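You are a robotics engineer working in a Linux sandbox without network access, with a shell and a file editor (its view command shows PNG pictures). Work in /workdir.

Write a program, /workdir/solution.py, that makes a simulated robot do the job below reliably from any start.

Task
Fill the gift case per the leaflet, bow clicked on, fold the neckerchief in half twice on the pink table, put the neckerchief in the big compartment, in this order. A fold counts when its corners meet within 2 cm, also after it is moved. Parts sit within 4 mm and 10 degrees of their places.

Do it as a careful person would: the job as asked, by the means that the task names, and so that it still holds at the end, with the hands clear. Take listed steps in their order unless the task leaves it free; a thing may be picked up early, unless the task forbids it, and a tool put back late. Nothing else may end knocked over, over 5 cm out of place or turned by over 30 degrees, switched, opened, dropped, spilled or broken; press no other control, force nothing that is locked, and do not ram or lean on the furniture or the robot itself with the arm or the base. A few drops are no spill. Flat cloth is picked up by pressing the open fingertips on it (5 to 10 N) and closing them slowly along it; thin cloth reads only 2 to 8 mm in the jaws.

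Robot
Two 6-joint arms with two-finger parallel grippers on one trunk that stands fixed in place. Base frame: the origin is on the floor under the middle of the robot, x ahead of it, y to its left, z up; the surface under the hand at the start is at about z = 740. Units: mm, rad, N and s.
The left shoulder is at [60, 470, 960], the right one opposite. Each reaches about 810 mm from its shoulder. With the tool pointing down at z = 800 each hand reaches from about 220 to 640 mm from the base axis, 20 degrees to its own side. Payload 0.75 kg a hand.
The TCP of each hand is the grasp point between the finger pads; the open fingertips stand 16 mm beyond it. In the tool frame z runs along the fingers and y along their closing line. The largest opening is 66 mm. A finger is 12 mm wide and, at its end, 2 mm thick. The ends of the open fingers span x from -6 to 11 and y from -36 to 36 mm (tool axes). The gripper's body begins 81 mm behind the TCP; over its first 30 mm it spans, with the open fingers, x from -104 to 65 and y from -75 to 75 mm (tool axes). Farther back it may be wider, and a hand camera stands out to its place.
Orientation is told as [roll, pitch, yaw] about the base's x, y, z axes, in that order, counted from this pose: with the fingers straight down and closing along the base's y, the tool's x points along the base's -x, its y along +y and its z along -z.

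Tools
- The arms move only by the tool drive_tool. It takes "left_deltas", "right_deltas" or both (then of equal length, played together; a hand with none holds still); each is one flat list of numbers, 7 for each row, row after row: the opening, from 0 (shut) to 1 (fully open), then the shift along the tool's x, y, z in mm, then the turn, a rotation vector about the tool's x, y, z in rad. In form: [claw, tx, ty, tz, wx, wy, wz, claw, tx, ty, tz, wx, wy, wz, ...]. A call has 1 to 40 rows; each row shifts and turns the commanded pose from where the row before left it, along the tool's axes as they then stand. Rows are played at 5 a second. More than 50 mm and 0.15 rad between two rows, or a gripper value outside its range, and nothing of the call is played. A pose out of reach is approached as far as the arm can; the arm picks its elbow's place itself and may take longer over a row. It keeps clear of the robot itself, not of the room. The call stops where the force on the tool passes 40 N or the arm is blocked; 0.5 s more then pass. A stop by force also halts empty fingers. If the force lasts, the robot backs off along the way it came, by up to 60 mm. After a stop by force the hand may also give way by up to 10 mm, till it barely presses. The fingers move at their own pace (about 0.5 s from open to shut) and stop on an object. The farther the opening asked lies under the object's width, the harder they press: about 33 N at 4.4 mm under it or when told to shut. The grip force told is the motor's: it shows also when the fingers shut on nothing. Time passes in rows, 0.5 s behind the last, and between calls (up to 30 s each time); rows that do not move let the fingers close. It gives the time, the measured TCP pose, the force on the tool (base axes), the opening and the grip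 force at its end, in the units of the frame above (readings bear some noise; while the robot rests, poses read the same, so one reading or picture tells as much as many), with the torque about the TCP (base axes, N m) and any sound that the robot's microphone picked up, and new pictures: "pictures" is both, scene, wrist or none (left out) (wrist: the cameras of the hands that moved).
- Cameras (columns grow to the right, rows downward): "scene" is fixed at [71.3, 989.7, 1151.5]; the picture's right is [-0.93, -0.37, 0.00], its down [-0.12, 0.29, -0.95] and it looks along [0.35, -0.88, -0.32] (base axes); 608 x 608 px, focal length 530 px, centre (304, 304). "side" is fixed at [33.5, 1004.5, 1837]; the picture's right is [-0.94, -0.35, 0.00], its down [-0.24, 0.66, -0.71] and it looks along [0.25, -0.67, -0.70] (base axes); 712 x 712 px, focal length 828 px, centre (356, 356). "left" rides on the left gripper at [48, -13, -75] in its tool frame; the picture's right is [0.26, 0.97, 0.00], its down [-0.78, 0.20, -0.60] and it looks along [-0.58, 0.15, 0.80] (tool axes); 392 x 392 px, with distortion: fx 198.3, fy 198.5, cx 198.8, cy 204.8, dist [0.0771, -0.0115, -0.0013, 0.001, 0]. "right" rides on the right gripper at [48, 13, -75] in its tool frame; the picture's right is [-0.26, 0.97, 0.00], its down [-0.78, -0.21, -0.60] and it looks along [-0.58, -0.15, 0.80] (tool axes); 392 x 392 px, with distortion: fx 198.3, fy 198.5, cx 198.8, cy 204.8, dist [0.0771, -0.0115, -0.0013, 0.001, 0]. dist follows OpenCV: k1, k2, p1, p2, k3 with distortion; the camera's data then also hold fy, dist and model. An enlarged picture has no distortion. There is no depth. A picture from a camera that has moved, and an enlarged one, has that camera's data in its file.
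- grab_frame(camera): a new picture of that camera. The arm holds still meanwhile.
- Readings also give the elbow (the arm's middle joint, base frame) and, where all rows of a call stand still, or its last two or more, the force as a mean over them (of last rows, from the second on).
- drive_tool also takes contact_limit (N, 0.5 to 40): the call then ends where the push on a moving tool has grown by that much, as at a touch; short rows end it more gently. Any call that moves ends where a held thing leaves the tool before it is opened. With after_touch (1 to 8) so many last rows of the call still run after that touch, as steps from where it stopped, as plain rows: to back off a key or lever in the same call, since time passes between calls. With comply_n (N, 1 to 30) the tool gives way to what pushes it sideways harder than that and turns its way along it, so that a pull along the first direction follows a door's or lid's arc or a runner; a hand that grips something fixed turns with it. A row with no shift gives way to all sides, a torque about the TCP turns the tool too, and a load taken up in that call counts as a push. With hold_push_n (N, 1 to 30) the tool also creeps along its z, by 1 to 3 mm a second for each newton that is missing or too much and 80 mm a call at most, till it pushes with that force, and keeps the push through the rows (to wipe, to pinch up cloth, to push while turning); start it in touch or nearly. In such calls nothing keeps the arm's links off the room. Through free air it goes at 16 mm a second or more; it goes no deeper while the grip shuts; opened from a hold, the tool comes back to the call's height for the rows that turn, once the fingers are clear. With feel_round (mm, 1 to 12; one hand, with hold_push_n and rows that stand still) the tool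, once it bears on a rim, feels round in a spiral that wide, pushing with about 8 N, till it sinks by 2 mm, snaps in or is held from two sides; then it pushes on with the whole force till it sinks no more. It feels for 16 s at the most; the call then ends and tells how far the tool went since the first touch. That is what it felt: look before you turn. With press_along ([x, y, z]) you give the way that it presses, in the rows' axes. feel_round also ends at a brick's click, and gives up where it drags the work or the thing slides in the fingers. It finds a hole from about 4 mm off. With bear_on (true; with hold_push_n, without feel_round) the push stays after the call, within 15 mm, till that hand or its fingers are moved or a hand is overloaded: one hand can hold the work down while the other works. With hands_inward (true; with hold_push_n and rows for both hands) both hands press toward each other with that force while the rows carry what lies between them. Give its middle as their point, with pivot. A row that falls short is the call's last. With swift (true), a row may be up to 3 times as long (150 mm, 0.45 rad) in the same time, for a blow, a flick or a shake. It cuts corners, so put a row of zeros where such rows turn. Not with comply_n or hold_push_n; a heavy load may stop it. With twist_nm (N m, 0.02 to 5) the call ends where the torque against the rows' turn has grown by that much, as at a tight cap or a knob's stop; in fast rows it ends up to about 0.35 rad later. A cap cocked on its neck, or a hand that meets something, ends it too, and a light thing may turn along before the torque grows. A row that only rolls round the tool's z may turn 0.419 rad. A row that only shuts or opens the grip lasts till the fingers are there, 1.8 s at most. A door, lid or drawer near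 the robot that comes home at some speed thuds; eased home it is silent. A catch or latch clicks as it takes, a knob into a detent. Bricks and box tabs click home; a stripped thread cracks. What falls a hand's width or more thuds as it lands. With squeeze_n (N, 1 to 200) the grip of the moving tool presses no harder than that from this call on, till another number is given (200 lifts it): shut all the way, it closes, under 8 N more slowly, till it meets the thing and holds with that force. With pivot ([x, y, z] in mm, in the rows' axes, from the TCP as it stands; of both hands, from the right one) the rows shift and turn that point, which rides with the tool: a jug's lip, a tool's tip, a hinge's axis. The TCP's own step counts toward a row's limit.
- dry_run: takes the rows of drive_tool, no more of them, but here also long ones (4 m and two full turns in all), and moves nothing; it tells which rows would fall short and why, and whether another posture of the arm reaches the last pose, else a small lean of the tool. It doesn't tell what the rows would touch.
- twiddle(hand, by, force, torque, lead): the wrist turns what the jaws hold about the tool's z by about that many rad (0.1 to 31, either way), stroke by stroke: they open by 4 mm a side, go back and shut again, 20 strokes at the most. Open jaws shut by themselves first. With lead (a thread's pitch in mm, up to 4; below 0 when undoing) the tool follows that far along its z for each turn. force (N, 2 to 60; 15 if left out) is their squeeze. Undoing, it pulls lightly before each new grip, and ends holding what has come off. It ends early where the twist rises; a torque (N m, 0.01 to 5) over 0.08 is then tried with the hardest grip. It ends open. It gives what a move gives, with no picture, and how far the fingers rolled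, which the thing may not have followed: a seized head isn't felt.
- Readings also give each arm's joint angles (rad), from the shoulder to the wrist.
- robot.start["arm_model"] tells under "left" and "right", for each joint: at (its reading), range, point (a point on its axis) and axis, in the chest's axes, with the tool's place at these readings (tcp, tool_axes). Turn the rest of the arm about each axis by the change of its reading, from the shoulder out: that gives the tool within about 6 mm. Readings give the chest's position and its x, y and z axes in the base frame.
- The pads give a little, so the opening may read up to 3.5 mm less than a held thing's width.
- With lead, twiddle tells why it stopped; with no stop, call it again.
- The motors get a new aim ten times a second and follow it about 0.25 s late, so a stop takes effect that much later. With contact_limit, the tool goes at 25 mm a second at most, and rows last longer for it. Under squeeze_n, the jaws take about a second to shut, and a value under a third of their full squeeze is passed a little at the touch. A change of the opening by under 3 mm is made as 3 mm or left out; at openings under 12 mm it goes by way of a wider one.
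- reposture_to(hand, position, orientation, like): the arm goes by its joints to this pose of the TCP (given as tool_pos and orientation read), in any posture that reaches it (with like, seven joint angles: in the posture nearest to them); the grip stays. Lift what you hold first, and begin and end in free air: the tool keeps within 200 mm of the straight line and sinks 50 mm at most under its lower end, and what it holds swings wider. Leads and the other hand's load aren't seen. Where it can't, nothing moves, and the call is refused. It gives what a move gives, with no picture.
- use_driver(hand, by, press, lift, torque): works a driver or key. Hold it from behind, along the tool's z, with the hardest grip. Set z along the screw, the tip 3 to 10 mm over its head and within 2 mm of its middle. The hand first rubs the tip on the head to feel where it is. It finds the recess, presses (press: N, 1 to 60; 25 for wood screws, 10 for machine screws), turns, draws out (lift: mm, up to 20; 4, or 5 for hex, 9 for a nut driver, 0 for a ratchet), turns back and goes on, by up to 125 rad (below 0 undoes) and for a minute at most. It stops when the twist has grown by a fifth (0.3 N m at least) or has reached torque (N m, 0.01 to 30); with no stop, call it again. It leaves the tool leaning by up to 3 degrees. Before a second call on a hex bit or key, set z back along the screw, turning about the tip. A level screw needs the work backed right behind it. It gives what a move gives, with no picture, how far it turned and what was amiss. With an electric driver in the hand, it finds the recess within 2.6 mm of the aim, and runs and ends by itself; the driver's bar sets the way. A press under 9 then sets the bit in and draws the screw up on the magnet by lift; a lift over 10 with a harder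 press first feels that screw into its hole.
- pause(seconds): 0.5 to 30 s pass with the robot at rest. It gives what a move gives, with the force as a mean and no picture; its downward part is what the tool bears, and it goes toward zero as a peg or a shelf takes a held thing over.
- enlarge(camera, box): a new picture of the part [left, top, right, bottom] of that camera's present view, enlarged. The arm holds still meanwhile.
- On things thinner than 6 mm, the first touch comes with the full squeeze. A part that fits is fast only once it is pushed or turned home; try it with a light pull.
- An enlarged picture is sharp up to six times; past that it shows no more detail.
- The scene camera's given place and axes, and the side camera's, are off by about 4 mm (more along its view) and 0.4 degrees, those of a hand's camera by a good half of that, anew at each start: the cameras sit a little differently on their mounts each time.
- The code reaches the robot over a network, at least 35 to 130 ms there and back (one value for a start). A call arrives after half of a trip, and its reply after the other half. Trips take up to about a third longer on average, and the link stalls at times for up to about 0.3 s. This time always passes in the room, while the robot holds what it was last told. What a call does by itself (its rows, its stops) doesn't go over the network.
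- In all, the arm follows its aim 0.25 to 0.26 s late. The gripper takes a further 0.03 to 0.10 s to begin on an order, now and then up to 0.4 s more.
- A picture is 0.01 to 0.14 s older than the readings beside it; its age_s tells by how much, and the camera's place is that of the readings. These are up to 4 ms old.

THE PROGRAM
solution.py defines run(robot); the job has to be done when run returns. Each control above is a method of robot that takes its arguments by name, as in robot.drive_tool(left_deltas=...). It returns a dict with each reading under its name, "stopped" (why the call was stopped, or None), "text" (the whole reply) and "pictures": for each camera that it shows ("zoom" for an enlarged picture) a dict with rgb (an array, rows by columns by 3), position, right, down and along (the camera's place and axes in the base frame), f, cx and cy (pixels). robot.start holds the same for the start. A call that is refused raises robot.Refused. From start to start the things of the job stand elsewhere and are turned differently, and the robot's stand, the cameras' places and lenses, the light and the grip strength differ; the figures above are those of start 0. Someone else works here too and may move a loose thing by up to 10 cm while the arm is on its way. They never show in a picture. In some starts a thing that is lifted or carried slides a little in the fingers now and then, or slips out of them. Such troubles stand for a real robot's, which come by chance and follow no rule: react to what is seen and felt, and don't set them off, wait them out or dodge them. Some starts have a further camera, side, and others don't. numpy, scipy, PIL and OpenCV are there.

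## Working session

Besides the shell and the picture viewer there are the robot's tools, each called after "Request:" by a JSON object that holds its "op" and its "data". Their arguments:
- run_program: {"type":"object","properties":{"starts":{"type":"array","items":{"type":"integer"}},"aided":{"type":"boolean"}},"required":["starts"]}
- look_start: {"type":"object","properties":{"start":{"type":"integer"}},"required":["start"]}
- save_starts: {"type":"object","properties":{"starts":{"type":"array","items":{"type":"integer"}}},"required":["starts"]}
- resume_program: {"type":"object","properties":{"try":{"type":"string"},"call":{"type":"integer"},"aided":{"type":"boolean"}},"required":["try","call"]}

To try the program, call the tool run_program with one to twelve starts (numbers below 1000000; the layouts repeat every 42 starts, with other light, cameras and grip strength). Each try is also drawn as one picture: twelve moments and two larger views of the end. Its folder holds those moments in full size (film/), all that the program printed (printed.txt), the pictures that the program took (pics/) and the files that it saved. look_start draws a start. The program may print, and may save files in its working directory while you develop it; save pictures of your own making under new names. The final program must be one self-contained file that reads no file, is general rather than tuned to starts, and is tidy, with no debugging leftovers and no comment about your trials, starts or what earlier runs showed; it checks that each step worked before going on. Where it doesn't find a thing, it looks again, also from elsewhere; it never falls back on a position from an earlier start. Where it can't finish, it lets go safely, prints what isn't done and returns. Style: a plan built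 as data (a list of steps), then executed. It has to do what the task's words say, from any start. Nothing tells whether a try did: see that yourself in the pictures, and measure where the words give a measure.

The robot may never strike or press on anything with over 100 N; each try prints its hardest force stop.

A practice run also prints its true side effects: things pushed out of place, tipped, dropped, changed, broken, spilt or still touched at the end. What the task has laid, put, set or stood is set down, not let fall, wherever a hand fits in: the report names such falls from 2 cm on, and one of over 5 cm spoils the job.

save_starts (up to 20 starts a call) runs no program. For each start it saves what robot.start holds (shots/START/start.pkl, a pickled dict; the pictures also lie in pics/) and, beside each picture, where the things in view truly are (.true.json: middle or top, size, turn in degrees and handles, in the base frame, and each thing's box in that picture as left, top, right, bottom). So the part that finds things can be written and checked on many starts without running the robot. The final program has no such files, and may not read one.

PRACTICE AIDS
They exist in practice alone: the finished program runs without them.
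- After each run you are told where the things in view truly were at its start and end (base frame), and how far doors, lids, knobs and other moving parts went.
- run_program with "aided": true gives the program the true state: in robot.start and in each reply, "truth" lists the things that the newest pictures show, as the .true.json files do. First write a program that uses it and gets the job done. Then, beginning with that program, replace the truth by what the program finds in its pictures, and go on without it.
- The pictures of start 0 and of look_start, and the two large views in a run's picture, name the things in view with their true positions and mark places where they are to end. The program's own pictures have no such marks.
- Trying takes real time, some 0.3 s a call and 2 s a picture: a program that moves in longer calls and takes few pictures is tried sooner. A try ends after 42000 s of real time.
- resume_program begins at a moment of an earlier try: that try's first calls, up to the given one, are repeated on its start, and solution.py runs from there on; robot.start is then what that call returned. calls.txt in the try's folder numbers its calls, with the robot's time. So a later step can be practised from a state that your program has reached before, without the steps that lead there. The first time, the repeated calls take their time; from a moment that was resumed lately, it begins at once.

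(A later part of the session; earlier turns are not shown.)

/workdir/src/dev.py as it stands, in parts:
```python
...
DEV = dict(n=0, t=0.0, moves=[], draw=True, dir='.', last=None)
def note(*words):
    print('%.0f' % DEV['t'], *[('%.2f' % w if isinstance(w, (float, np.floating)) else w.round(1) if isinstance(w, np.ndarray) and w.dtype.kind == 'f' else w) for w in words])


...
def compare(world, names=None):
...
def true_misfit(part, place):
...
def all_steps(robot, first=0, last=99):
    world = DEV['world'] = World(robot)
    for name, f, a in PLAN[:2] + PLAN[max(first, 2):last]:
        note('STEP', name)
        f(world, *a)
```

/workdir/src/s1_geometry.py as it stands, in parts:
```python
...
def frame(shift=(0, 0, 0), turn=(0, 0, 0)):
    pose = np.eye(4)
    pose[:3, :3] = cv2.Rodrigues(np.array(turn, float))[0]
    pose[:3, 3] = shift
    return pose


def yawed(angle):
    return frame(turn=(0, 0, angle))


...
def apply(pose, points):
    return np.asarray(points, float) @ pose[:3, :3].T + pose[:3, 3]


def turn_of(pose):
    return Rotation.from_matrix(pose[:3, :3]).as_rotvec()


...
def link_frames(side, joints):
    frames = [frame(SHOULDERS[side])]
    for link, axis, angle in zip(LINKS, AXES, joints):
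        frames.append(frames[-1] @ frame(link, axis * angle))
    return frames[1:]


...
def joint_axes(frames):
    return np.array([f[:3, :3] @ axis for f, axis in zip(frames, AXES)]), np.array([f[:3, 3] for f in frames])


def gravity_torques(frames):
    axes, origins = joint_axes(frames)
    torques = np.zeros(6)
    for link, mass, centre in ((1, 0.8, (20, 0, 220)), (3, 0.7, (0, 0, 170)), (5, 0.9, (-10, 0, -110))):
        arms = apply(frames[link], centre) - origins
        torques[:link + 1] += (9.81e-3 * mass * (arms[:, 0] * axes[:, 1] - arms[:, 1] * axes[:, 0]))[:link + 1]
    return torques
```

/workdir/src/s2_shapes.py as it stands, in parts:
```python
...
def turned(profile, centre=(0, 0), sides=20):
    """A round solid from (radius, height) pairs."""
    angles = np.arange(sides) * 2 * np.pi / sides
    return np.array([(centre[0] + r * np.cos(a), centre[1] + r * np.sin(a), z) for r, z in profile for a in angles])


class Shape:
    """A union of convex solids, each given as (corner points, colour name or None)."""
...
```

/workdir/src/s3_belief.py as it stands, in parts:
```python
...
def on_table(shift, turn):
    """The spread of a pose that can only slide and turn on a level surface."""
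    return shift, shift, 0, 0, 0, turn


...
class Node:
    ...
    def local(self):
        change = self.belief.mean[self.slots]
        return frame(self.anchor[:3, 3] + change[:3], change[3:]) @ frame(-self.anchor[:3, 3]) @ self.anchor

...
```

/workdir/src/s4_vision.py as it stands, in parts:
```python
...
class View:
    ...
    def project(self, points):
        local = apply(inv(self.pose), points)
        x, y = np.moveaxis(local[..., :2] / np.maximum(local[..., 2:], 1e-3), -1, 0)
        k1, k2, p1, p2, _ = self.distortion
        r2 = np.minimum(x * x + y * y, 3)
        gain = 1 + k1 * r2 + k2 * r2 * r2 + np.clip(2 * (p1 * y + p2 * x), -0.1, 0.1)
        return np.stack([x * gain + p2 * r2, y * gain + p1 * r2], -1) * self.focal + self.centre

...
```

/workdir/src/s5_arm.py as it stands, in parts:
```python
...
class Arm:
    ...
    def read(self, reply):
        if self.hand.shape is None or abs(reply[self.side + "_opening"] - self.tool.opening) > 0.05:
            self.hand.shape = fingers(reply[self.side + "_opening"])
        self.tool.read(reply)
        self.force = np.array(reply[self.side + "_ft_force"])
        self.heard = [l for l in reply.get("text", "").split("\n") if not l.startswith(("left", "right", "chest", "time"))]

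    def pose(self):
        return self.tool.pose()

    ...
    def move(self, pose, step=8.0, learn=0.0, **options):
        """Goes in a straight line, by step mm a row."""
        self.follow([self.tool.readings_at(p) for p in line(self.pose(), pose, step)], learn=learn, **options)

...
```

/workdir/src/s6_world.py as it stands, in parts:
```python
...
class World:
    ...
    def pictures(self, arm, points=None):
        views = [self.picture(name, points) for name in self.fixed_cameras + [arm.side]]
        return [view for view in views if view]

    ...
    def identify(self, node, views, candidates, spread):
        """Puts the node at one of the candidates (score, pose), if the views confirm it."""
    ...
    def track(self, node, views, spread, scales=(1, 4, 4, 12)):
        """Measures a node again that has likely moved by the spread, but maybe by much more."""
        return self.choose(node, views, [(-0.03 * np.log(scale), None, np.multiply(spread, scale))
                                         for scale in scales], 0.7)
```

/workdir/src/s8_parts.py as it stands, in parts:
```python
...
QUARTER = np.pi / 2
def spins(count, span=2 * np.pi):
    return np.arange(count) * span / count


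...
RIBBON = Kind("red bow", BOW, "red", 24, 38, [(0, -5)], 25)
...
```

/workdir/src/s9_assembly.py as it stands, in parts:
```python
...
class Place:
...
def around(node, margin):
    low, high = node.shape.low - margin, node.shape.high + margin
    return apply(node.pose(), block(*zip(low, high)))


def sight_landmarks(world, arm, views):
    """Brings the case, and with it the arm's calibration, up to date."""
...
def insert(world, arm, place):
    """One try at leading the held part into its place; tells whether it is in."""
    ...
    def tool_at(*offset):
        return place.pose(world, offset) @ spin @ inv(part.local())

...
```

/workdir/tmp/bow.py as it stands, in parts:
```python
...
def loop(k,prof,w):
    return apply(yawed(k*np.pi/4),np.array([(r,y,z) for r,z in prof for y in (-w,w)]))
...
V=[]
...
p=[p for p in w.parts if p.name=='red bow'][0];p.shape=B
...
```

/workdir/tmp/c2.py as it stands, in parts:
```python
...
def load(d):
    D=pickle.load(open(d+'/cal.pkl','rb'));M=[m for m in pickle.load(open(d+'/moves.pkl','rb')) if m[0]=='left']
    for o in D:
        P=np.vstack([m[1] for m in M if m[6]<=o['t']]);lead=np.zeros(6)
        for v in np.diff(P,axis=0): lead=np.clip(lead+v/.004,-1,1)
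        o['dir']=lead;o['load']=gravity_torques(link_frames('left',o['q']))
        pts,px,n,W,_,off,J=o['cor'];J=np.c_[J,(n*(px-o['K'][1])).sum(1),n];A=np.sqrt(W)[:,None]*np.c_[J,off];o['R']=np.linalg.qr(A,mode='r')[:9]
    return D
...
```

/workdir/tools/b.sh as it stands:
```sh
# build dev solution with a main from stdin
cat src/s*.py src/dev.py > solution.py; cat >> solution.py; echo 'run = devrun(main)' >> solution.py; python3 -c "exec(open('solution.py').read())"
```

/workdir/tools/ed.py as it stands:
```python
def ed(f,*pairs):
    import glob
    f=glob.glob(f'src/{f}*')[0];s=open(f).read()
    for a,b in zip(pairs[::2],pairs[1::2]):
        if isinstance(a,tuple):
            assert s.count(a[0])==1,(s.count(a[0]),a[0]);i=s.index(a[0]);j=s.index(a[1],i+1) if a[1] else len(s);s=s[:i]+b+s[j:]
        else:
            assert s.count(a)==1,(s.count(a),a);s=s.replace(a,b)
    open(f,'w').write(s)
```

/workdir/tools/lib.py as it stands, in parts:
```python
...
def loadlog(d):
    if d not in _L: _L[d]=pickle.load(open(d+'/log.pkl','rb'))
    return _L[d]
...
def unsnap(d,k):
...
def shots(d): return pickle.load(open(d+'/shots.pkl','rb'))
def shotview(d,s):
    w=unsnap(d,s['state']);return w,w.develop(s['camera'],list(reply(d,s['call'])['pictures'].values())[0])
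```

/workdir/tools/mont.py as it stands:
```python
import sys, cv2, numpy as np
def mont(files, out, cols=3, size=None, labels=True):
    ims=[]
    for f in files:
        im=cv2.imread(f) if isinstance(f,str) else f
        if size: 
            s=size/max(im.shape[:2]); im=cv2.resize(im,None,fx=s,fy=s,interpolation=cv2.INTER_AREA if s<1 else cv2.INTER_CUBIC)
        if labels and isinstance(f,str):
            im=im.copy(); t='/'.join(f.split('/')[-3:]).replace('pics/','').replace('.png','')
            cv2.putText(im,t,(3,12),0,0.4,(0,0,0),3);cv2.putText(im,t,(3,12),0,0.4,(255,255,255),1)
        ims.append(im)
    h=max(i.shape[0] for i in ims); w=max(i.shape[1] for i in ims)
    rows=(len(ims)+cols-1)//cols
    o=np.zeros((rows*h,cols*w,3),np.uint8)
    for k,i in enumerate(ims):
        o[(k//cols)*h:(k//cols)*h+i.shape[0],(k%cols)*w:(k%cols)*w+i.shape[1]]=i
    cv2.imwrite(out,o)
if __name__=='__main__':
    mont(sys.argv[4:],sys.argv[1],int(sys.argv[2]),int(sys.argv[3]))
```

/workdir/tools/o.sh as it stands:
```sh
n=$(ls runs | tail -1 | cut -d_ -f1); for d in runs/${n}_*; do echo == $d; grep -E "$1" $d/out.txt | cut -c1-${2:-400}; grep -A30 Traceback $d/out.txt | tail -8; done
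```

View /workdir/tmp/m.png

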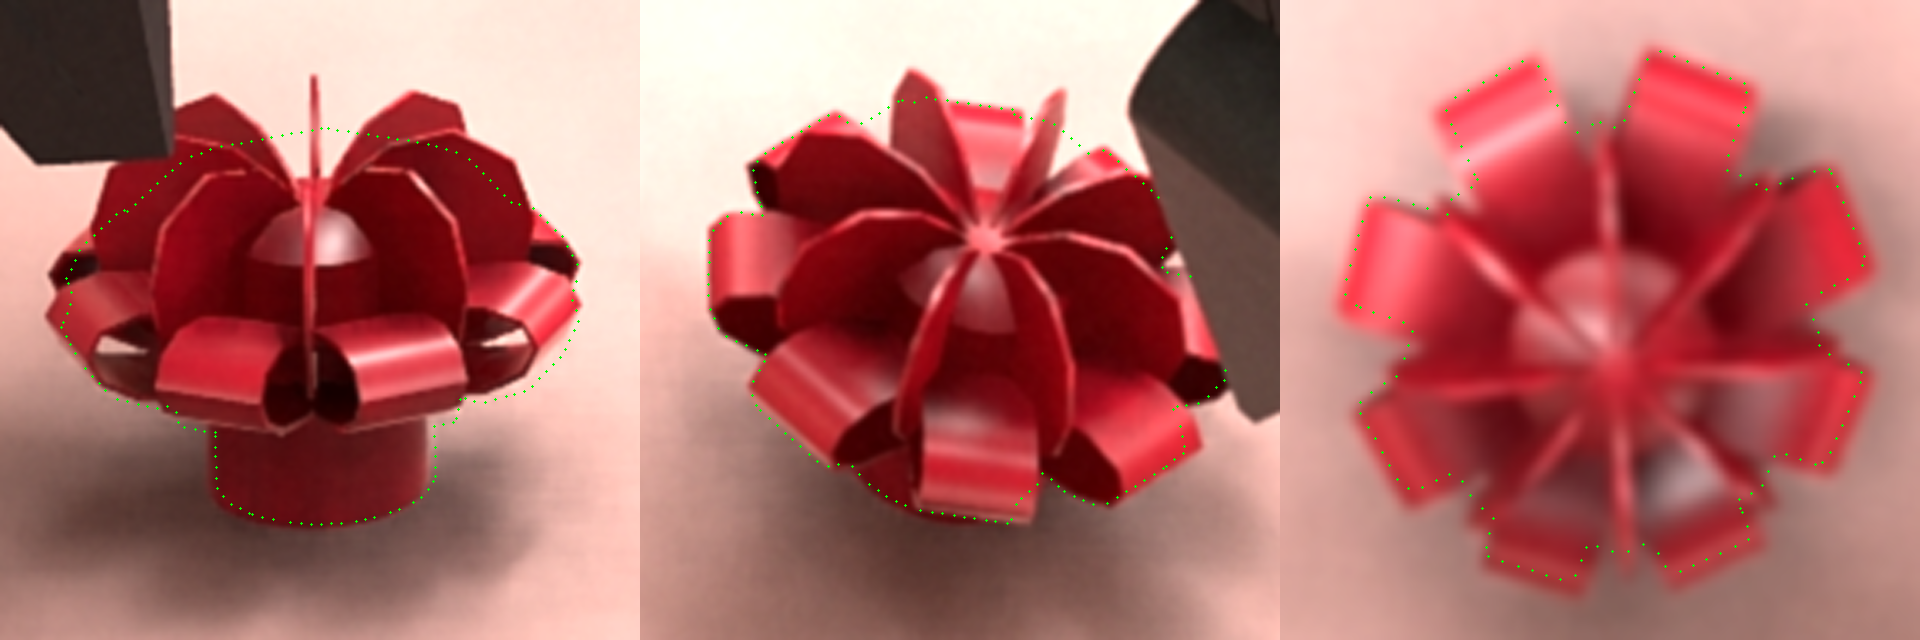

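```bash
cd /workdir; cat >> tmp/bow.py <<'E'
from scipy.optimize import minimize
def solids(x):
    lp=[(3,x[0]),(x[1],x[2]),(x[3],x[4]),(x[5],x[6]),(x[7],x[8]),(x[9],x[10])];fp=[(3,0),(x[12],x[13]),(x[14],x[15]),(x[16],x[17]),(x[18],x[19]),(0,x[20])]
    return [turned([(x[21],-12),(x[21],-1)])]+[loop(k,lp,x[11]) for k in range(8)]+[loop(k+.5,fp,.25) for k in range(8)]
x0=np.array([-1,14,-1.5,17.5,0,19,2.5,17.5,5,14,5,3.5, 15,2.5,14.5,8,11,12,7,12,9,8, 0,0,0, 0,0,0,0,0,0],float)
D=[]
for v in V:
    c=v.project(p.pose()[:3,3]).astype(int);h=int(27*v.focal[0]/norm(v.pose[:3,3]-p.pose()[:3,3]));k=320/(2*h)
    t=v.tints[c[1]-h:c[1]+h,c[0]-h:c[0]+h];t=cv2.resize(t,(320,320),interpolation=cv2.INTER_CUBIC)
    D.append((c-h,k,np.clip((t[...,0]-.38)/.25,0,1),1-cv2.dilate(np.uint8(t[...,0]<.15),np.ones((7,7)))))
def rend(x,i):
    o,k,m,ok=D[i];im=np.zeros((320,320),np.uint8)
    for P in solids(x):
        u=(V[i].project(apply(p.pose()@frame((x[22],x[23],0),(0,0,x[24]/19)),P))-o+.5)*k-.5+x[25+2*i:27+2*i]*6
        cv2.fillConvexPoly(im,cv2.convexHull((u*16).astype(np.int32)),255,cv2.LINE_8,4)
    return cv2.GaussianBlur(im/255.,(0,0),1.2)
def cost(x): return sum((abs(rend(x,i)-D[i][2])*D[i][3]).sum() for i in range(3))+30*(x[25:]**2).sum()
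x=x0.copy();best=cost(x);print(best)
for st in (1,.6,.4,.4,.25,.25,.15,.15):
  for _ in range(2):
    for j in range(len(x)):
        for sg in (1,-1):
            y=x.copy();y[j]+=sg*st;c=cost(y)
            if c<best: x,best=y,c;break
print(best,x.round(1))
mont([np.uint8(np.dstack([rend(x,i),D[i][2],D[i][2]])*255) for i in range(3)],'tmp/m.png',3)
E
python3 tmp/bow.py | tail -3
```

```text
True [337.34 457.11 752.  ] -5.350238405700453
14646.54687558456
7470.060576445885 [ 1.5 12.5 -1.9 16.5 -0.4 19.2  2.6 17.8  5.  13.4  4.7  4.1 14.4  0.4 15.4  9.6 13.9 13.   7.8 14.8  9.8  8.2  0.   0.4  0.2 -0.4 -0.   0.   0.2 -0.2  0.4]
```

View /workdir/tmp/m.png

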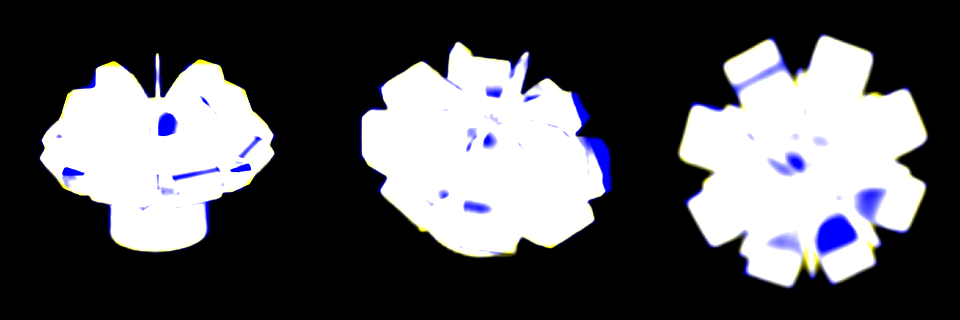

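```bash
cd /workdir; cat > tmp/kp.py <<'E'
exec(open('tools/lib.py').read())
for d in sorted(glob.glob('runs/01[789]_*')):
    M=pickle.load(open(d+'/moves.pkl','rb'));L={r['time_s']:r for n,k,r in loadlog(d) if n=='drive_tool'}
    A=[];T=[];G=[]
    for side,path,cmd,q,bias,f,t in M:
        r=L[t];F=link_frames(side,q);ax,o=joint_axes(F)
        tau=(np.cross(ax,(F[-1][:3,3]-o)/1e3)@np.array(r[side+'_ft_force']))+ax@np.array(r[side+'_torque'])
        A.append(q-cmd);T.append(tau);G.append(gravity_torques(F))
    A,T,G=map(np.array,(A,T,G));out=[];res=[]
    for j in range(6):
        X=np.c_[T[:,j],G[:,j]];c=np.linalg.lstsq(X,A[:,j],rcond=None)[0];out.append(c*1e3);res.append((A[:,j]-X@c).std()*1e3)
    print(d,np.array(out).T.round(2).tolist(),np.round(res,2),abs(T).max(0).round(1))
E
python3 tmp/kp.py
```

```text
runs/017_start0 [[0.45, 1.69, 6.95, 3.01, -1.57, -7.8], [0.0, 2.26, 3.11, 26.43, 3.16, -72.07]] [ 3.45 13.62  7.16  4.18  5.86  6.68] [0.8 1.4 1.9 0.3 1.5 0.1]
runs/017_start1 [[-3.09, 3.05, 6.1, 4.24, -2.63, -0.77], [0.0, 2.47, 2.11, 20.3, 8.73, -217.31]] [ 3.51 12.97  7.07  4.25  6.    5.81] [0.6 1.3 1.8 0.4 1.5 0.1]
runs/017_start6 [[-1.82, -3.97, 6.65, 4.89, -2.14, 5.01], [0.0, 2.27, 2.05, 25.87, 8.45, 58.57]] [ 3.74 13.47  6.48  3.74  5.44  6.09] [0.7 1.  1.8 0.3 1.5 0.1]
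runs/018_start0 [[1.39, 4.81, 7.01, 3.27, -0.68, 27.77], [0.0, 1.8, 2.09, 11.06, 25.07, -462.06]] [ 3.27 12.84  7.56  3.34  6.42  4.62] [0.7 2.3 2.7 0.3 1.9 0.1]
runs/018_start1 [[-4.41, -6.86, 3.92, 3.6, -1.3, -153.02], [0.0, 1.82, 2.25, 3.94, 25.6, -714.2]] [ 3.2  10.3   6.    1.4   6.12  5.29] [0.7 0.7 1.7 0.2 1.6 0. ]
runs/018_start2 [[3.7, 6.87, 6.95, 2.3, -0.36, 44.16], [0.0, 1.38, 3.44, 9.65, 0.83, -449.35]] [ 3.03 12.28  8.49  2.83  7.55  4.72] [1.  6.  1.9 0.4 3.2 0.1]
runs/018_start6 [[3.01, 11.04, 5.33, 2.26, -2.11, 26.13], [0.0, 1.86, 2.51, 12.2, 12.98, 98.93]] [ 3.37 12.52  6.33  2.88  5.77  4.57] [1.  2.9 1.8 0.3 1.5 0.1]
runs/019_start3 [[0.39, 6.59, 2.81, -6.07, 0.68, 49.49], [0.0, 2.56, 0.65, 16.61, 19.91, 1282.08]] [ 3.85 16.01 15.05  3.29  9.33  5.12] [1.2 4.1 2.2 0.3 1.8 0.1]
runs/019_start5 [[2.25, 6.4, 6.1, -1.82, -0.56, 90.66], [0.0, 1.59, 2.52, 12.4, 3.97, 396.39]] [ 3.13 12.27  4.72  2.14  3.84  4.16] [1.1 2.2 1.9 0.2 1.5 0.1]
runs/019_start7 [[2.68, 4.97, 7.67, 7.97, -2.26, -36.18], [0.0, 2.37, 2.09, -1.58, 15.56, 3.98]] [ 3.21 12.33  4.55  1.8   3.77  4.82] [0.4 1.2 1.6 0.3 1.6 0.1]
```

```bash
cd /workdir; python3 - <<'E'
import sys;sys.path.insert(0,'tools')
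from ed import ed
ed('s2',('BOW = Shape','\n\n# The arm'),'''BOW = Shape([(turned([(8.1, -12), (8.1, 0)]), "red")]
            + [(petal([(3, 1.5), (12.5, -1.9), (16.5, -0.4), (19.2, 2.6), (17.8, 5), (13.4, 4.7)], 8.2, k), "red")
               for k in range(8)]
            + [(petal([(3, 0), (14.4, 0.4), (15.4, 9.6), (13.9, 13), (7.8, 14.8), (0, 9.8)], 0.6, k + 0.5), "red")
               for k in range(8)])''',
'def fingers(opening)','''def petal(profile, width, eighths):
    """A flat solid from (radius, height) pairs, turned by so many eighths of a circle."""
    return apply(yawed(eighths * np.pi / 4), [(r, y, z) for r, z in profile for y in (-width / 2, width / 2)])


def fingers(opening)''')
ed('s8','spins(1 if symmetry > 4 else 36 // symmetry, 2','spins(36 // symmetry, 2','BOW, "red", 24, 38','BOW, "red", 8, 38',
'''    if kind.symmetry == 4:
        loose += [(score, pose @ yawed(np.pi / 4)) for score, pose in loose[:1]]
    return world.identify(part, table.views, loose, on_table(5, 0.3 if kind.symmetry == 4 else 0.08))''',
'''    if kind.symmetry in (4, 8):
        loose += [(score, pose @ yawed(np.pi / kind.symmetry)) for score, pose in loose[:1]]
    return world.identify(part, table.views, loose, on_table(5, 1.2 / kind.symmetry if kind.symmetry > 2 else 0.08))''')
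ed('s9','part.kind.symmetry > 4 else','part.kind.symmetry > 8 else',
'''    if entered:
        arm.move(tool_at(0, 0, -place.press), step=4)''','''    if kind is RIBBON:
        for over in (-1, 2, 5, 8, 11, 14, 17, 20):
            arm.move(tool_at(0, 0, -over), step=4)
            r = world.robot.log[-1][2]
            note("down", over, (arm.pose() - tool_at(0, 0, 0))[:3, 3], arm.force, r[arm.side + "_torque"], (arm.tool.joints - arm.command) * 1e3, arm.heard)
            if over in (2, 11):
                world.pictures(arm, around(part, 15))
                note("true", true_misfit(part, place))
        arm.move(tool_at(0, 0, 0), step=4)
        world.pictures(arm, around(part, 15))
        return True
    if entered:
        arm.move(tool_at(0, 0, -place.press), step=4)''')
ed('sz','RIM + 21), QUARTER, [(0, 0, 17), (0, 0, 7)]','RIM + 23), QUARTER, [(0, 0, 16), (0, 0, 5)]')
E
sh tools/b.sh <<'E'
def main(robot): all_steps(robot,11)
E
```

```text
(no output)
```

Request:
{"op": "run_program", "data": {"starts": [0,5,7], "aided": true}}

```text
start 0: the program ran to its end; ended at 124 s after 83 calls; force stops 0; side effects: none; picture: runs/020_start0/film.png
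truly, at the start (base frame, mm): long divider middle [478.0, 289.0, 759.0], turned 167.0 degrees; short divider middle [285.0, 333.0, 765.0], turned -90.0 degrees; short divider middle [285.0, 297.0, 765.0], turned -90.0 degrees; short divider middle [285.0, 261.0, 765.0], turned -90.0 degrees; greeting card middle [285.0, 369.0, 767.0], turned 0.0 degrees; soap box middle [436.0, 408.0, 779.0], turned 125.0 degrees; rose water bottle middle [622.0, 142.0, 785.0], turned 11.0 degrees; amber oil bottle middle [340.0, 460.0, 785.0], turned 117.0 degrees; incense box middle [641.0, 432.0, 779.0], turned -112.0 degrees; red bow middle [688.0, 268.0, 752.0], turned 171.0 degrees; neckerchief middle [443.0, -317.0, 740.0], its own corners [[266.0, -155.0, 740.0], [281.0, -494.0, 740.0], [620.0, -479.0, 740.0], [605.0, -140.0, 740.0]], 100% lying open; pink table top [580.0, -70.0, 740.0], turned -90.0 degrees; big compartment top [447.0, 45.0, 746.0], turned -90.0 degrees; gift case middle [415.0, 45.0, 765.0], turned -90.0 degrees
truly, at the end (base frame, mm): long divider middle [478.0, 289.0, 759.0], turned 167.0 degrees; short divider middle [285.0, 333.0, 765.0], turned -90.0 degrees; short divider middle [285.0, 297.0, 765.0], turned -90.0 degrees; short divider middle [285.0, 261.0, 765.0], turned -90.0 degrees; greeting card middle [285.0, 369.0, 767.0], turned 0.0 degrees; soap box middle [436.0, 408.0, 779.0], turned 125.0 degrees; rose water bottle middle [622.0, 142.0, 785.0], turned 11.0 degrees; amber oil bottle middle [340.0, 460.0, 785.0], turned 117.0 degrees; incense box middle [641.0, 432.0, 779.0], turned -112.0 degrees; red bow middle [536.0, 65.0, 788.0], turned 135.0 degrees; neckerchief middle [443.0, -317.0, 740.0], its own corners [[266.0,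 -155.0, 740.0], [281.0, -494.0, 740.0], [620.0, -479.0, 740.0], [605.0, -140.0, 740.0]], 100% lying open; pink table top [580.0, -70.0, 740.0], turned -90.0 degrees; big compartment top [429.0, 65.0, 746.0], turned -90.0 degrees; gift case middle [397.0, 65.0, 765.0], turned -90.0 degrees; gift case leaflet middle [770.0, -20.0, 873.0], turned -90.0 degrees

start 5: the program ran to its end; ended at 125 s after 82 calls; force stops 0; side effects: none; picture: runs/020_start5/film.png
truly, at the start (base frame, mm): long divider middle [415.0, 202.0, 765.0], turned 0.0 degrees; short divider middle [285.0, 333.0, 765.0], turned -90.0 degrees; short divider middle [285.0, 297.0, 765.0], turned -90.0 degrees; short divider middle [285.0, 261.0, 765.0], turned -90.0 degrees; greeting card middle [285.0, 369.0, 767.0], turned 0.0 degrees; soap box middle [672.0, 214.0, 779.0], turned 159.0 degrees; rose water bottle middle [521.0, 252.0, 785.0], turned 88.0 degrees; amber oil bottle middle [565.0, 422.0, 785.0], turned -13.0 degrees; incense box middle [579.0, 353.0, 779.0], turned 22.0 degrees; red bow middle [337.0, 464.0, 752.0], turned 40.0 degrees; neckerchief middle [432.0, -327.0, 740.0], its own corners [[268.0, -151.0, 740.0], [256.0, -491.0, 740.0], [596.0, -503.0, 740.0], [608.0, -163.0, 740.0]], 100% lying open; pink table top [580.0, -70.0, 740.0], turned -90.0 degrees; big compartment top [447.0, 45.0, 746.0], turned -90.0 degrees; gift case middle [415.0, 45.0, 765.0], turned -90.0 degrees
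truly, at the end (base frame, mm): long divider middle [415.0, 202.0, 765.0], turned 0.0 degrees; short divider middle [285.0, 333.0, 765.0], turned -90.0 degrees; short divider middle [285.0, 297.0, 765.0], turned -90.0 degrees; short divider middle [285.0, 261.0, 765.0], turned -90.0 degrees; greeting card middle [285.0, 369.0, 767.0], turned 0.0 degrees; soap box middle [672.0, 214.0, 779.0], turned 159.0 degrees; rose water bottle middle [521.0, 252.0, 785.0], turned 88.0 degrees; amber oil bottle middle [565.0, 422.0, 785.0], turned -13.0 degrees; incense box middle [579.0, 353.0, 779.0], turned 22.0 degrees; red bow middle [567.0, 19.0, 752.0], turned 48.0 degrees; neckerchief middle [432.0, -327.0, 740.0], its own corners [[268.0, -151.0, 740.0], [256.0, -491.0, 740.0], [596.0, -503.0, 740.0], [608.0, -163.0, 740.0]], 100% lying open; pink table top [580.0, -70.0, 740.0], turned -90.0 degrees; big compartment top [421.0, 69.0, 746.0], turned -89.0 degrees; gift case middle [389.0, 68.0, 765.0], turned -89.0 degrees; gift case leaflet middle [714.0, -75.0, 873.0], turned -93.0 degrees

start 7: the program ran to its end; ended at 115 s after 81 calls; force stops 0; side effects: none; picture: runs/020_start7/film.png
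truly, at the start (base frame, mm): long divider middle [415.0, 202.0, 765.0], turned 0.0 degrees; short divider middle [285.0, 333.0, 765.0], turned -90.0 degrees; short divider middle [285.0, 297.0, 765.0], turned -90.0 degrees; short divider middle [285.0, 261.0, 765.0], turned -90.0 degrees; greeting card middle [285.0, 369.0, 767.0], turned 0.0 degrees; soap box middle [471.0, 279.0, 779.0], turned 174.0 degrees; rose water bottle middle [379.0, 380.0, 785.0], turned -135.0 degrees; amber oil bottle middle [669.0, 220.0, 785.0], turned -114.0 degrees; incense box middle [470.0, 474.0, 779.0], turned -65.0 degrees; red bow middle [510.0, 358.0, 752.0], turned -21.0 degrees; neckerchief middle [431.0, -298.0, 740.0], its own corners [[276.0, -114.0, 740.0], [247.0, -453.0, 740.0], [586.0, -482.0, 740.0], [615.0, -143.0, 740.0]], 100% lying open; pink table top [580.0, -70.0, 740.0], turned -90.0 degrees; big compartment top [447.0, 45.0, 746.0], turned -90.0 degrees; gift case middle [415.0, 45.0, 765.0], turned -90.0 degrees
truly, at the end (base frame, mm): long divider middle [415.0, 202.0, 765.0], turned 0.0 degrees; short divider middle [285.0, 333.0, 765.0], turned -90.0 degrees; short divider middle [285.0, 297.0, 765.0], turned -90.0 degrees; short divider middle [285.0, 261.0, 765.0], turned -90.0 degrees; greeting card middle [285.0, 369.0, 767.0], turned 0.0 degrees; soap box middle [471.0, 279.0, 779.0], turned 174.0 degrees; rose water bottle middle [379.0, 380.0, 785.0], turned -135.0 degrees; amber oil bottle middle [669.0, 220.0, 785.0], turned -114.0 degrees; incense box middle [470.0, 474.0, 779.0], turned -65.0 degrees; red bow middle [536.0, 65.0, 788.0], turned 0.0 degrees; neckerchief middle [431.0, -298.0, 740.0], its own corners [[276.0, -114.0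, 740.0], [247.0, -453.0, 740.0], [586.0, -482.0, 740.0], [615.0, -143.0, 740.0]], 100% lying open; pink table top [580.0, -70.0, 740.0], turned -90.0 degrees; big compartment top [429.0, 65.0, 746.0], turned -90.0 degrees; gift case middle [398.0, 65.0, 765.0], turned -90.0 degrees; gift case leaflet middle [771.0, -46.0, 873.0], turned -81.0 degrees
```

```bash
cd /workdir; sh tools/o.sh 'ERR red|take|gripped|held|entered|down|true|TROUBLE|STOP|candidate red' 200
```

```text
== runs/020_start0
50 candidate red bow [690.8 264.4 752. ] 0.18 0.78
50 candidate red bow [690.9 264.3 752. ] 0.18 0.75
77 take red bow left 2.08 [-19.4  62.8  46.7   6.2  46.1 -13.9] 25.00
85 candidate red bow [690.6 265.2 752. ] -0.00 0.83
85 ERR red b [0.3 1.2 0. ] 0 MISSING []
89 gripped 36.40
97 candidate red bow [537.   57.9 813.2] -0.00 0.89
97 held [-1.3 -0.1 -0.6 -0.1 -0.2  0.1]
97 ERR red b [0.8 0.3 0.2] -0 MISSING []
105 entered [-0.2  0.2  0.7] [-3.   3.2  0.4]
106 down -1 [-0.1  0.6  1.4] [-4.5  2.6  0.7] [-0.07, -0.05, 0.0] [-1.8  4.3 19.3  3.2 -7.8  0.7] []
107 down 2 [ 0.8 -0.2  1.2] [-4.1  4.3  4. ] [0.0, 0.06, 0.03] [-1.1  5.1  6.8  1.2 11.2 -2.5] []
107 true [ 0.4 -1.   1. ] yaw 135.0 tilt 0 case [396.0, 65.0] -90.0
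109 down 5 [ 1.6 -1.   1. ] [-4.3  3.6  6.9] [0.07, 0.03, -0.01] [-0.5 -1.2  0.4 -2.5  5.2 -1. ] []
110 down 8 [ 2.2 -1.5 -0.1] [-7.   6.3 11.2] [-0.02, -0.07, 0.01] [ 0.8 -4.3  1.1 -1.9  2.7  1.1] ['heard: snap']
112 down 11 [ 2.5 -1.8 -0.1] [-4.2  4.7 12.4] [0.12, 0.19, -0.07] [  1.4 -10.2   3.3  -0.3   2.7   1.2] []
112 true [ 0.4 -1.   0. ] yaw 135.0 tilt 0 case [398.0, 64.0] -90.0
114 down 14 [ 4.6 -3.7 -0.1] [-6.2  4.6  8.9] [0.01, 0.03, -0.01] [  1.1 -10.2   7.4   0.5   0.2   0.1] []
116 down 17 [ 5.1 -3.9 -0.3] [-7.2  5.1 15.7] [0.08, -0.11, 0.01] [  1.7 -13.6  -8.1  -6.1  -1.7   8.1] []
118 down 20 [ 6.  -4.6 -0.5] [-5.4  5.6 17.2] [0.11, 0.06, -0.02] [  2.8 -19.8  -2.6  -6.7  -2.9   8.3] []
123 candidate red bow [537.3  61.2 788. ] -0.00 0.92
123 SEATED red b True [ 0.7 -0.8 -0. ] 0.53 true [0.4 0.  0. ] yaw 135.0 tilt 0 case [397.0, 65.0] -90.0
== runs/020_start5
50 candidate red bow [337.4 457.2 752. ] 0.24 0.85
50 candidate red bow [337.3 457.2 752. ] 0.24 0.86
75 take red bow left 1.66 [  7.8  18.5 135.3 -27.9  32.7 127.1] 15.00
85 candidate red bow [336.8 457.5 752. ] -0.00 0.81
85 ERR red b [-1.5 -0.7  0. ] 1 MISSING []
89 gripped 35.50
97 candidate red bow [530.6  57.2 809.7] -0.00 0.36
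97 candidate red bow [531.   57.4 809.1] -0.04 0.43
97 candidate red bow [531.1  57.4 809.2] -0.04 0.45
97 candidate red bow [531.   57.1 809.4] -0.07 0.53
97 held [ 0.9  0.   0.4  3.   4.3 -2.6]
97 ERR red b [-0.1  2.   0.4] 2 MISSING []
105 entered [ 1.2 -0.   7.5] [-4.9  5.2  7.1]
106 down -1 [ 2.5 -0.9  9.5] [-3.3  3.7  7.8] [0.07, 0.04, 0.01] [ 3.7 -0.4  3.3 -1.   6.1  5. ] []
108 down 2 [ 3.  -0.8  9.6] [-3.3  2.8  8. ] [0.14, 0.11, 0.02] [ 4.6 -3.7 -1.  -1.5  5.   6.2] []
108 true [ 3.4 -3.  10. ] yaw 88.0 tilt 9 case [394.0, 66.0] -90.0
110 down 5 [ 4.7 -2.3  9.2] [-0.6  1.8 11.6] [0.05, 0.06, 0.01] [ 2.9 -7.6 -9.3  6.7  2.3 -2.8] []
112 down 8 [ 5.2 -2.3  8.9] [-3.5  3.2 12.7] [0.02, 0.0, -0.01] [  5.2 -11.   -6.7   3.1  -0.9   1.1] []
114 down 11 [ 6.6 -2.7  7.8] [-1.9  2.2 13.6] [0.1, 0.09, 0.05] [  6.1 -13.4 -14.1   3.9  -1.8   5.8] []
114 true [ 7.4 -4.   9. ] yaw 89.0 tilt 7 case [394.0, 66.0] -90.0
116 down 14 [ 8.4 -2.6  6.6] [ 3.6 -2.5 13.6] [0.07, 0.14, 0.0] [  7.5 -15.4 -14.2   6.2  -9.3  -2.3] []
118 down 17 [ 9.8 -2.8  5.5] [ 2.3 -0.4 15.1] [0.07, 0.08, -0.01] [  9.5 -16.4 -18.    2.6  -9.    0.2] []
120 down 20 [10.8 -3.2  4.1] [ 5.1 -2.5 13.9] [0.05, 0.06, 0.0] [ 10.4 -19.8 -15.1  -0.7 -16.2   5.3] []
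125 candidate red bow [538.6  60.1 790.3] -0.00 0.14
125 candidate red bow [546.3  51.  776.4] -0.04 0.14
125 candidate red bow [549.3  42.9 775.3] -0.04 0.13
125 candidate red bow [557.1  27.7 765.8] -0.07 0.16
125 SEATED red b False [10.8 -3.7  3.6] 1.13 true [ 38.5 -52.1 -36. ] yaw 48.0 tilt 180 case [389.0, 68.0] -89.0
== runs/020_start7
49 candidate red bow [517.7 357.9 752. ] 0.22 0.79
49 candidate red bow [517.7 357.9 752. ] 0.22 0.84
73 take red bow left 1.57 [ -8.5  36.4  97.9 -20.2  39.2  72.3] 15.00
82 candidate red bow [517.1 358.3 752. ] -0.00 0.83
82 ERR red b [0.2 0.6 0. ] -45 MISSING []
85 gripped 35.40
92 candidate red bow [541.   64.2 809.4] -0.00 0.90
92 held [ 0.5 -0.1 -0.6  0.   0.8 -0.1]
92 ERR red b [-0.5  0.5 -0.6] -45 MISSING []
98 entered [-0.5  0.2  0.5] [-3.   2.   2.1]
99 down -1 [0.1 0.1 0.8] [ 1.8 -1.5  5.2] [0.1, 0.1, -0.01] [ 0.1  6.4  9.7 -4.9 -3.6 -0.7] []
100 down 2 [ 0.4 -0.1  0.9] [-1.4  1.4  3.6] [0.1, 0.12, 0.01] [ 1.5  2.  19.9 -5.4 -7.2  0.4] []
100 true [ 0.4 -1.   1. ] yaw 0.0 tilt 1 case [396.0, 65.0] -90.0
102 down 5 [ 1.5 -1.4  0.7] [-6.8  5.4  5.8] [0.08, -0.01, 0.0] [ 0.7  2.1 11.1 -3.7  4.7  1.4] []
103 down 8 [ 1.7 -1.7 -0.2] [-4.1  3.3 14.5] [0.05, 0.19, -0.05] [ 0.5 -3.1  2.7 -3.7  2.2  2.6] ['heard: snap']
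105 down 11 [ 2.4 -1.9 -0.4] [-4.3  3.4 11.3] [0.05, 0.09, -0.08] [ 1.  -5.6 -1.6 -4.4  7.1  3.9] []
105 true [-0.6 -1.   0. ] yaw 0.0 tilt 0 case [399.0, 63.0] -90.0
106 down 14 [ 3.5 -3.  -0.5] [-4.4  4.3 17.2] [-0.03, 0.04, -0.04] [  1.1 -11.3   1.7  -5.7  -0.3   4.9] []
108 down 17 [ 4.  -3.5 -0.5] [-5.8  5.8 16.2] [0.02, 0.08, 0.0] [  1.7 -16.2   1.8  -8.2   0.7   7.2] []
110 down 20 [ 4.6 -4.1 -0.6] [-4.8  3.8 19.9] [0.12, 0.14, -0.06] [  1.  -20.9   2.5  -6.1  -0.1   5.7] []
115 candidate red bow [543.   65.2 788.6] -0.00 0.89
115 SEATED red b True [ 0.2 -0.   0.6] 0.71 true [-0.6  0.   0. ] yaw 0.0 tilt 0 case [398.0, 65.0] -90.0
```

```bash
cd /workdir; d=runs/020_start5; ls $d/v*.jpg | tail -9; python3 tools/mont.py tmp/m.png 3 520 $(ls $d/v*.jpg | tail -9 | head -6); python3 - <<'E'
import pickle
for n,k,r in pickle.load(open('runs/020_start0/log.pkl','rb')):
    if 'heard' in r.get('text',''): print(r.keys(), r.get('heard'))
E
```

```text
runs/020_start5/v023_left.jpg
runs/020_start5/v024_scene.jpg
runs/020_start5/v025_side.jpg
runs/020_start5/v026_scene.jpg
runs/020_start5/v027_side.jpg
runs/020_start5/v028_left.jpg
runs/020_start5/v029_scene.jpg
runs/020_start5/v030_side.jpg
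runs/020_start5/v031_left.jpg
dict_keys(['stopped', 'text', 'time_s', 'left_tool_pos', 'left_orientation', 'left_ft_force', 'left_torque', 'left_opening', 'left_finger_force', 'left_joint angles', 'left_elbow', 'right_tool_pos', 'right_orientation', 'right_ft_force', 'right_torque', 'right_opening', 'right_finger_force', 'right_joint angles', 'right_elbow', "left joints allow a turn about the tool's z of", 'chest position', 'chest axes', 'heard', 'truth', 'pictures']) snap
```

View /workdir/tmp/m.png

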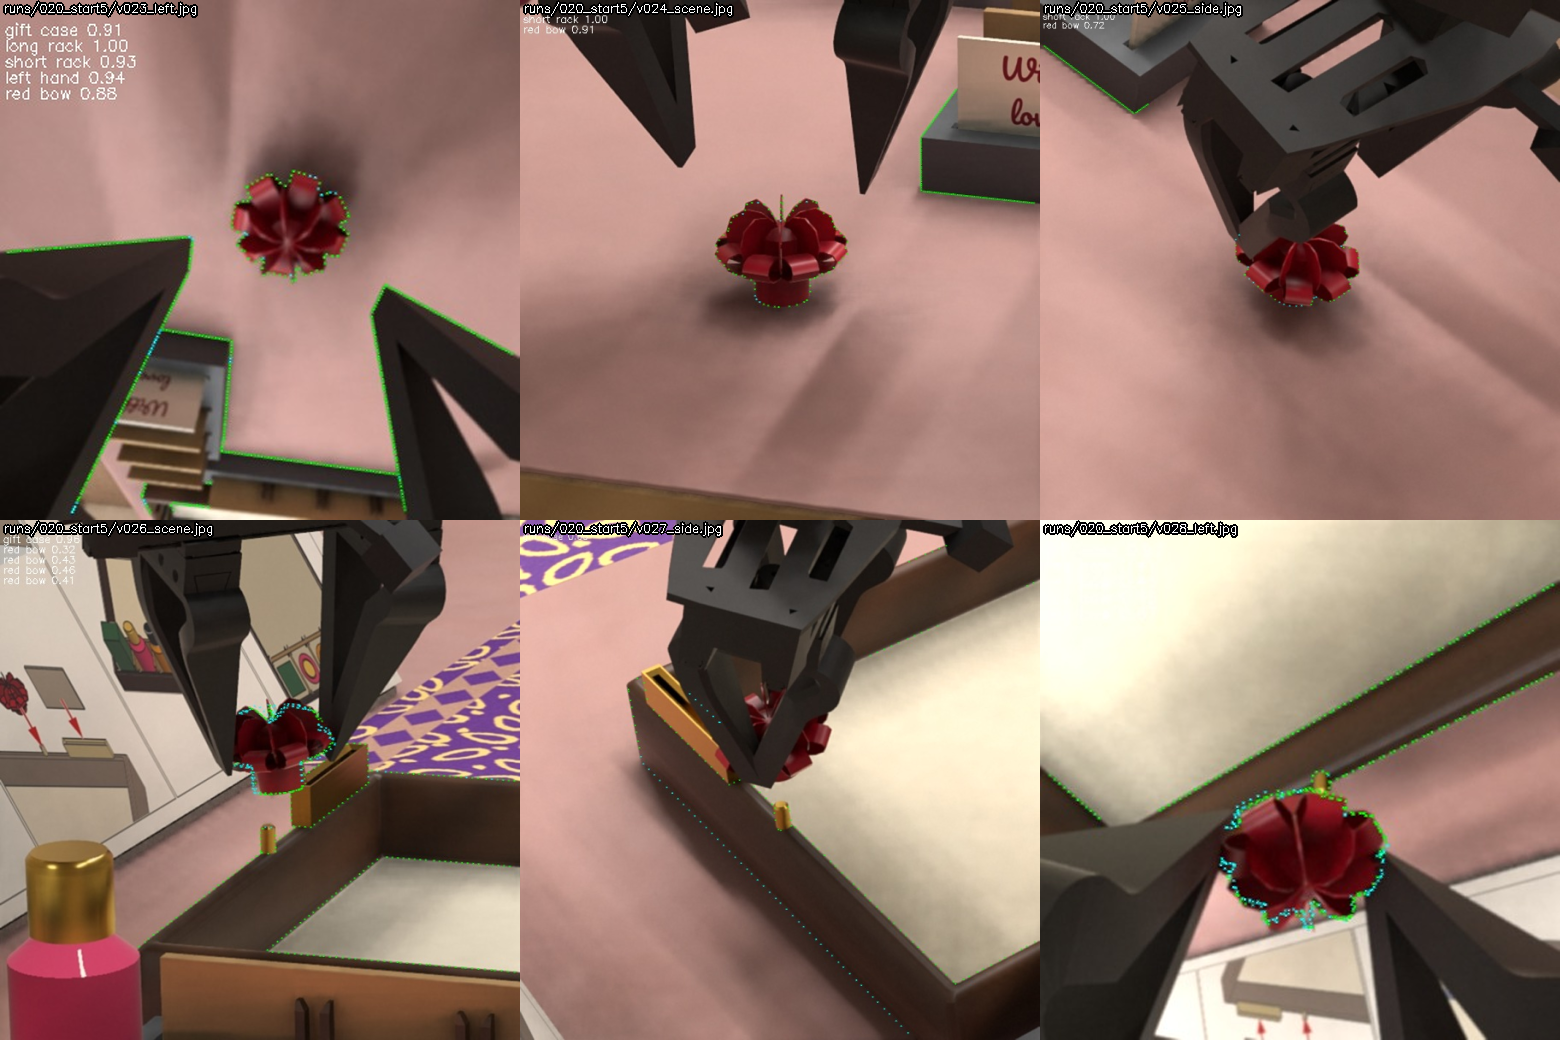

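```bash
cd /workdir; cat > tmp/bow2.py <<'E'
exec(open('tools/lib.py').read())
DEV['draw']=False
for d in ('runs/020_start5','runs/020_start0','runs/020_start7'):
    S=shots(d);idx=[i for i,s in enumerate(S) if s['state']['arms']['left'][4] is not None];t0=S[idx[0]]['state']['t'];idx=[i for i in idx if S[i]['state']['t']==t0]
    V=[shotview(d,S[i])[1] for i in idx];w=unsnap(d,S[idx[0]]['state']);a=w.arms['left'];p=a.held
    sight_landmarks(w,a,V);L=p.local()
    w.track(p,V,(1,.4,1,.06,.06,.1));D=inv(L)@p.local();print(D[:3,3],np.degrees(turn_of(D)));compare(w,[p.name])
E
python3 tmp/bow2.py
```

```text
97 candidate gift case [395.   58.8 740. ] -0.00 0.85
97 candidate red bow [530.9  56.1 809.6] -0.00 0.81
[-0.18  0.4  -0.38] [ 7.13  6.83 -0.09]
97 ERR red b [-0.   1.1  0.6] 0 MISSING []
97 candidate gift case [397.3  62.1 740. ] -0.00 0.94
97 candidate red bow [537.   57.9 813.2] -0.00 0.88
[ 0.92 -0.14  1.13] [ 0.19 -0.1  -0.07]
97 ERR red b [0.8 0.3 0.2] -0 MISSING []
92 candidate gift case [402.6  64.8 740. ] -0.00 0.77
92 candidate red bow [541.   64.2 809.5] -0.00 0.89
[-0.1   0.6   0.44] [0.83 0.08 0.09]
92 ERR red b [-0.5  0.5 -0.5] -45 MISSING []
```

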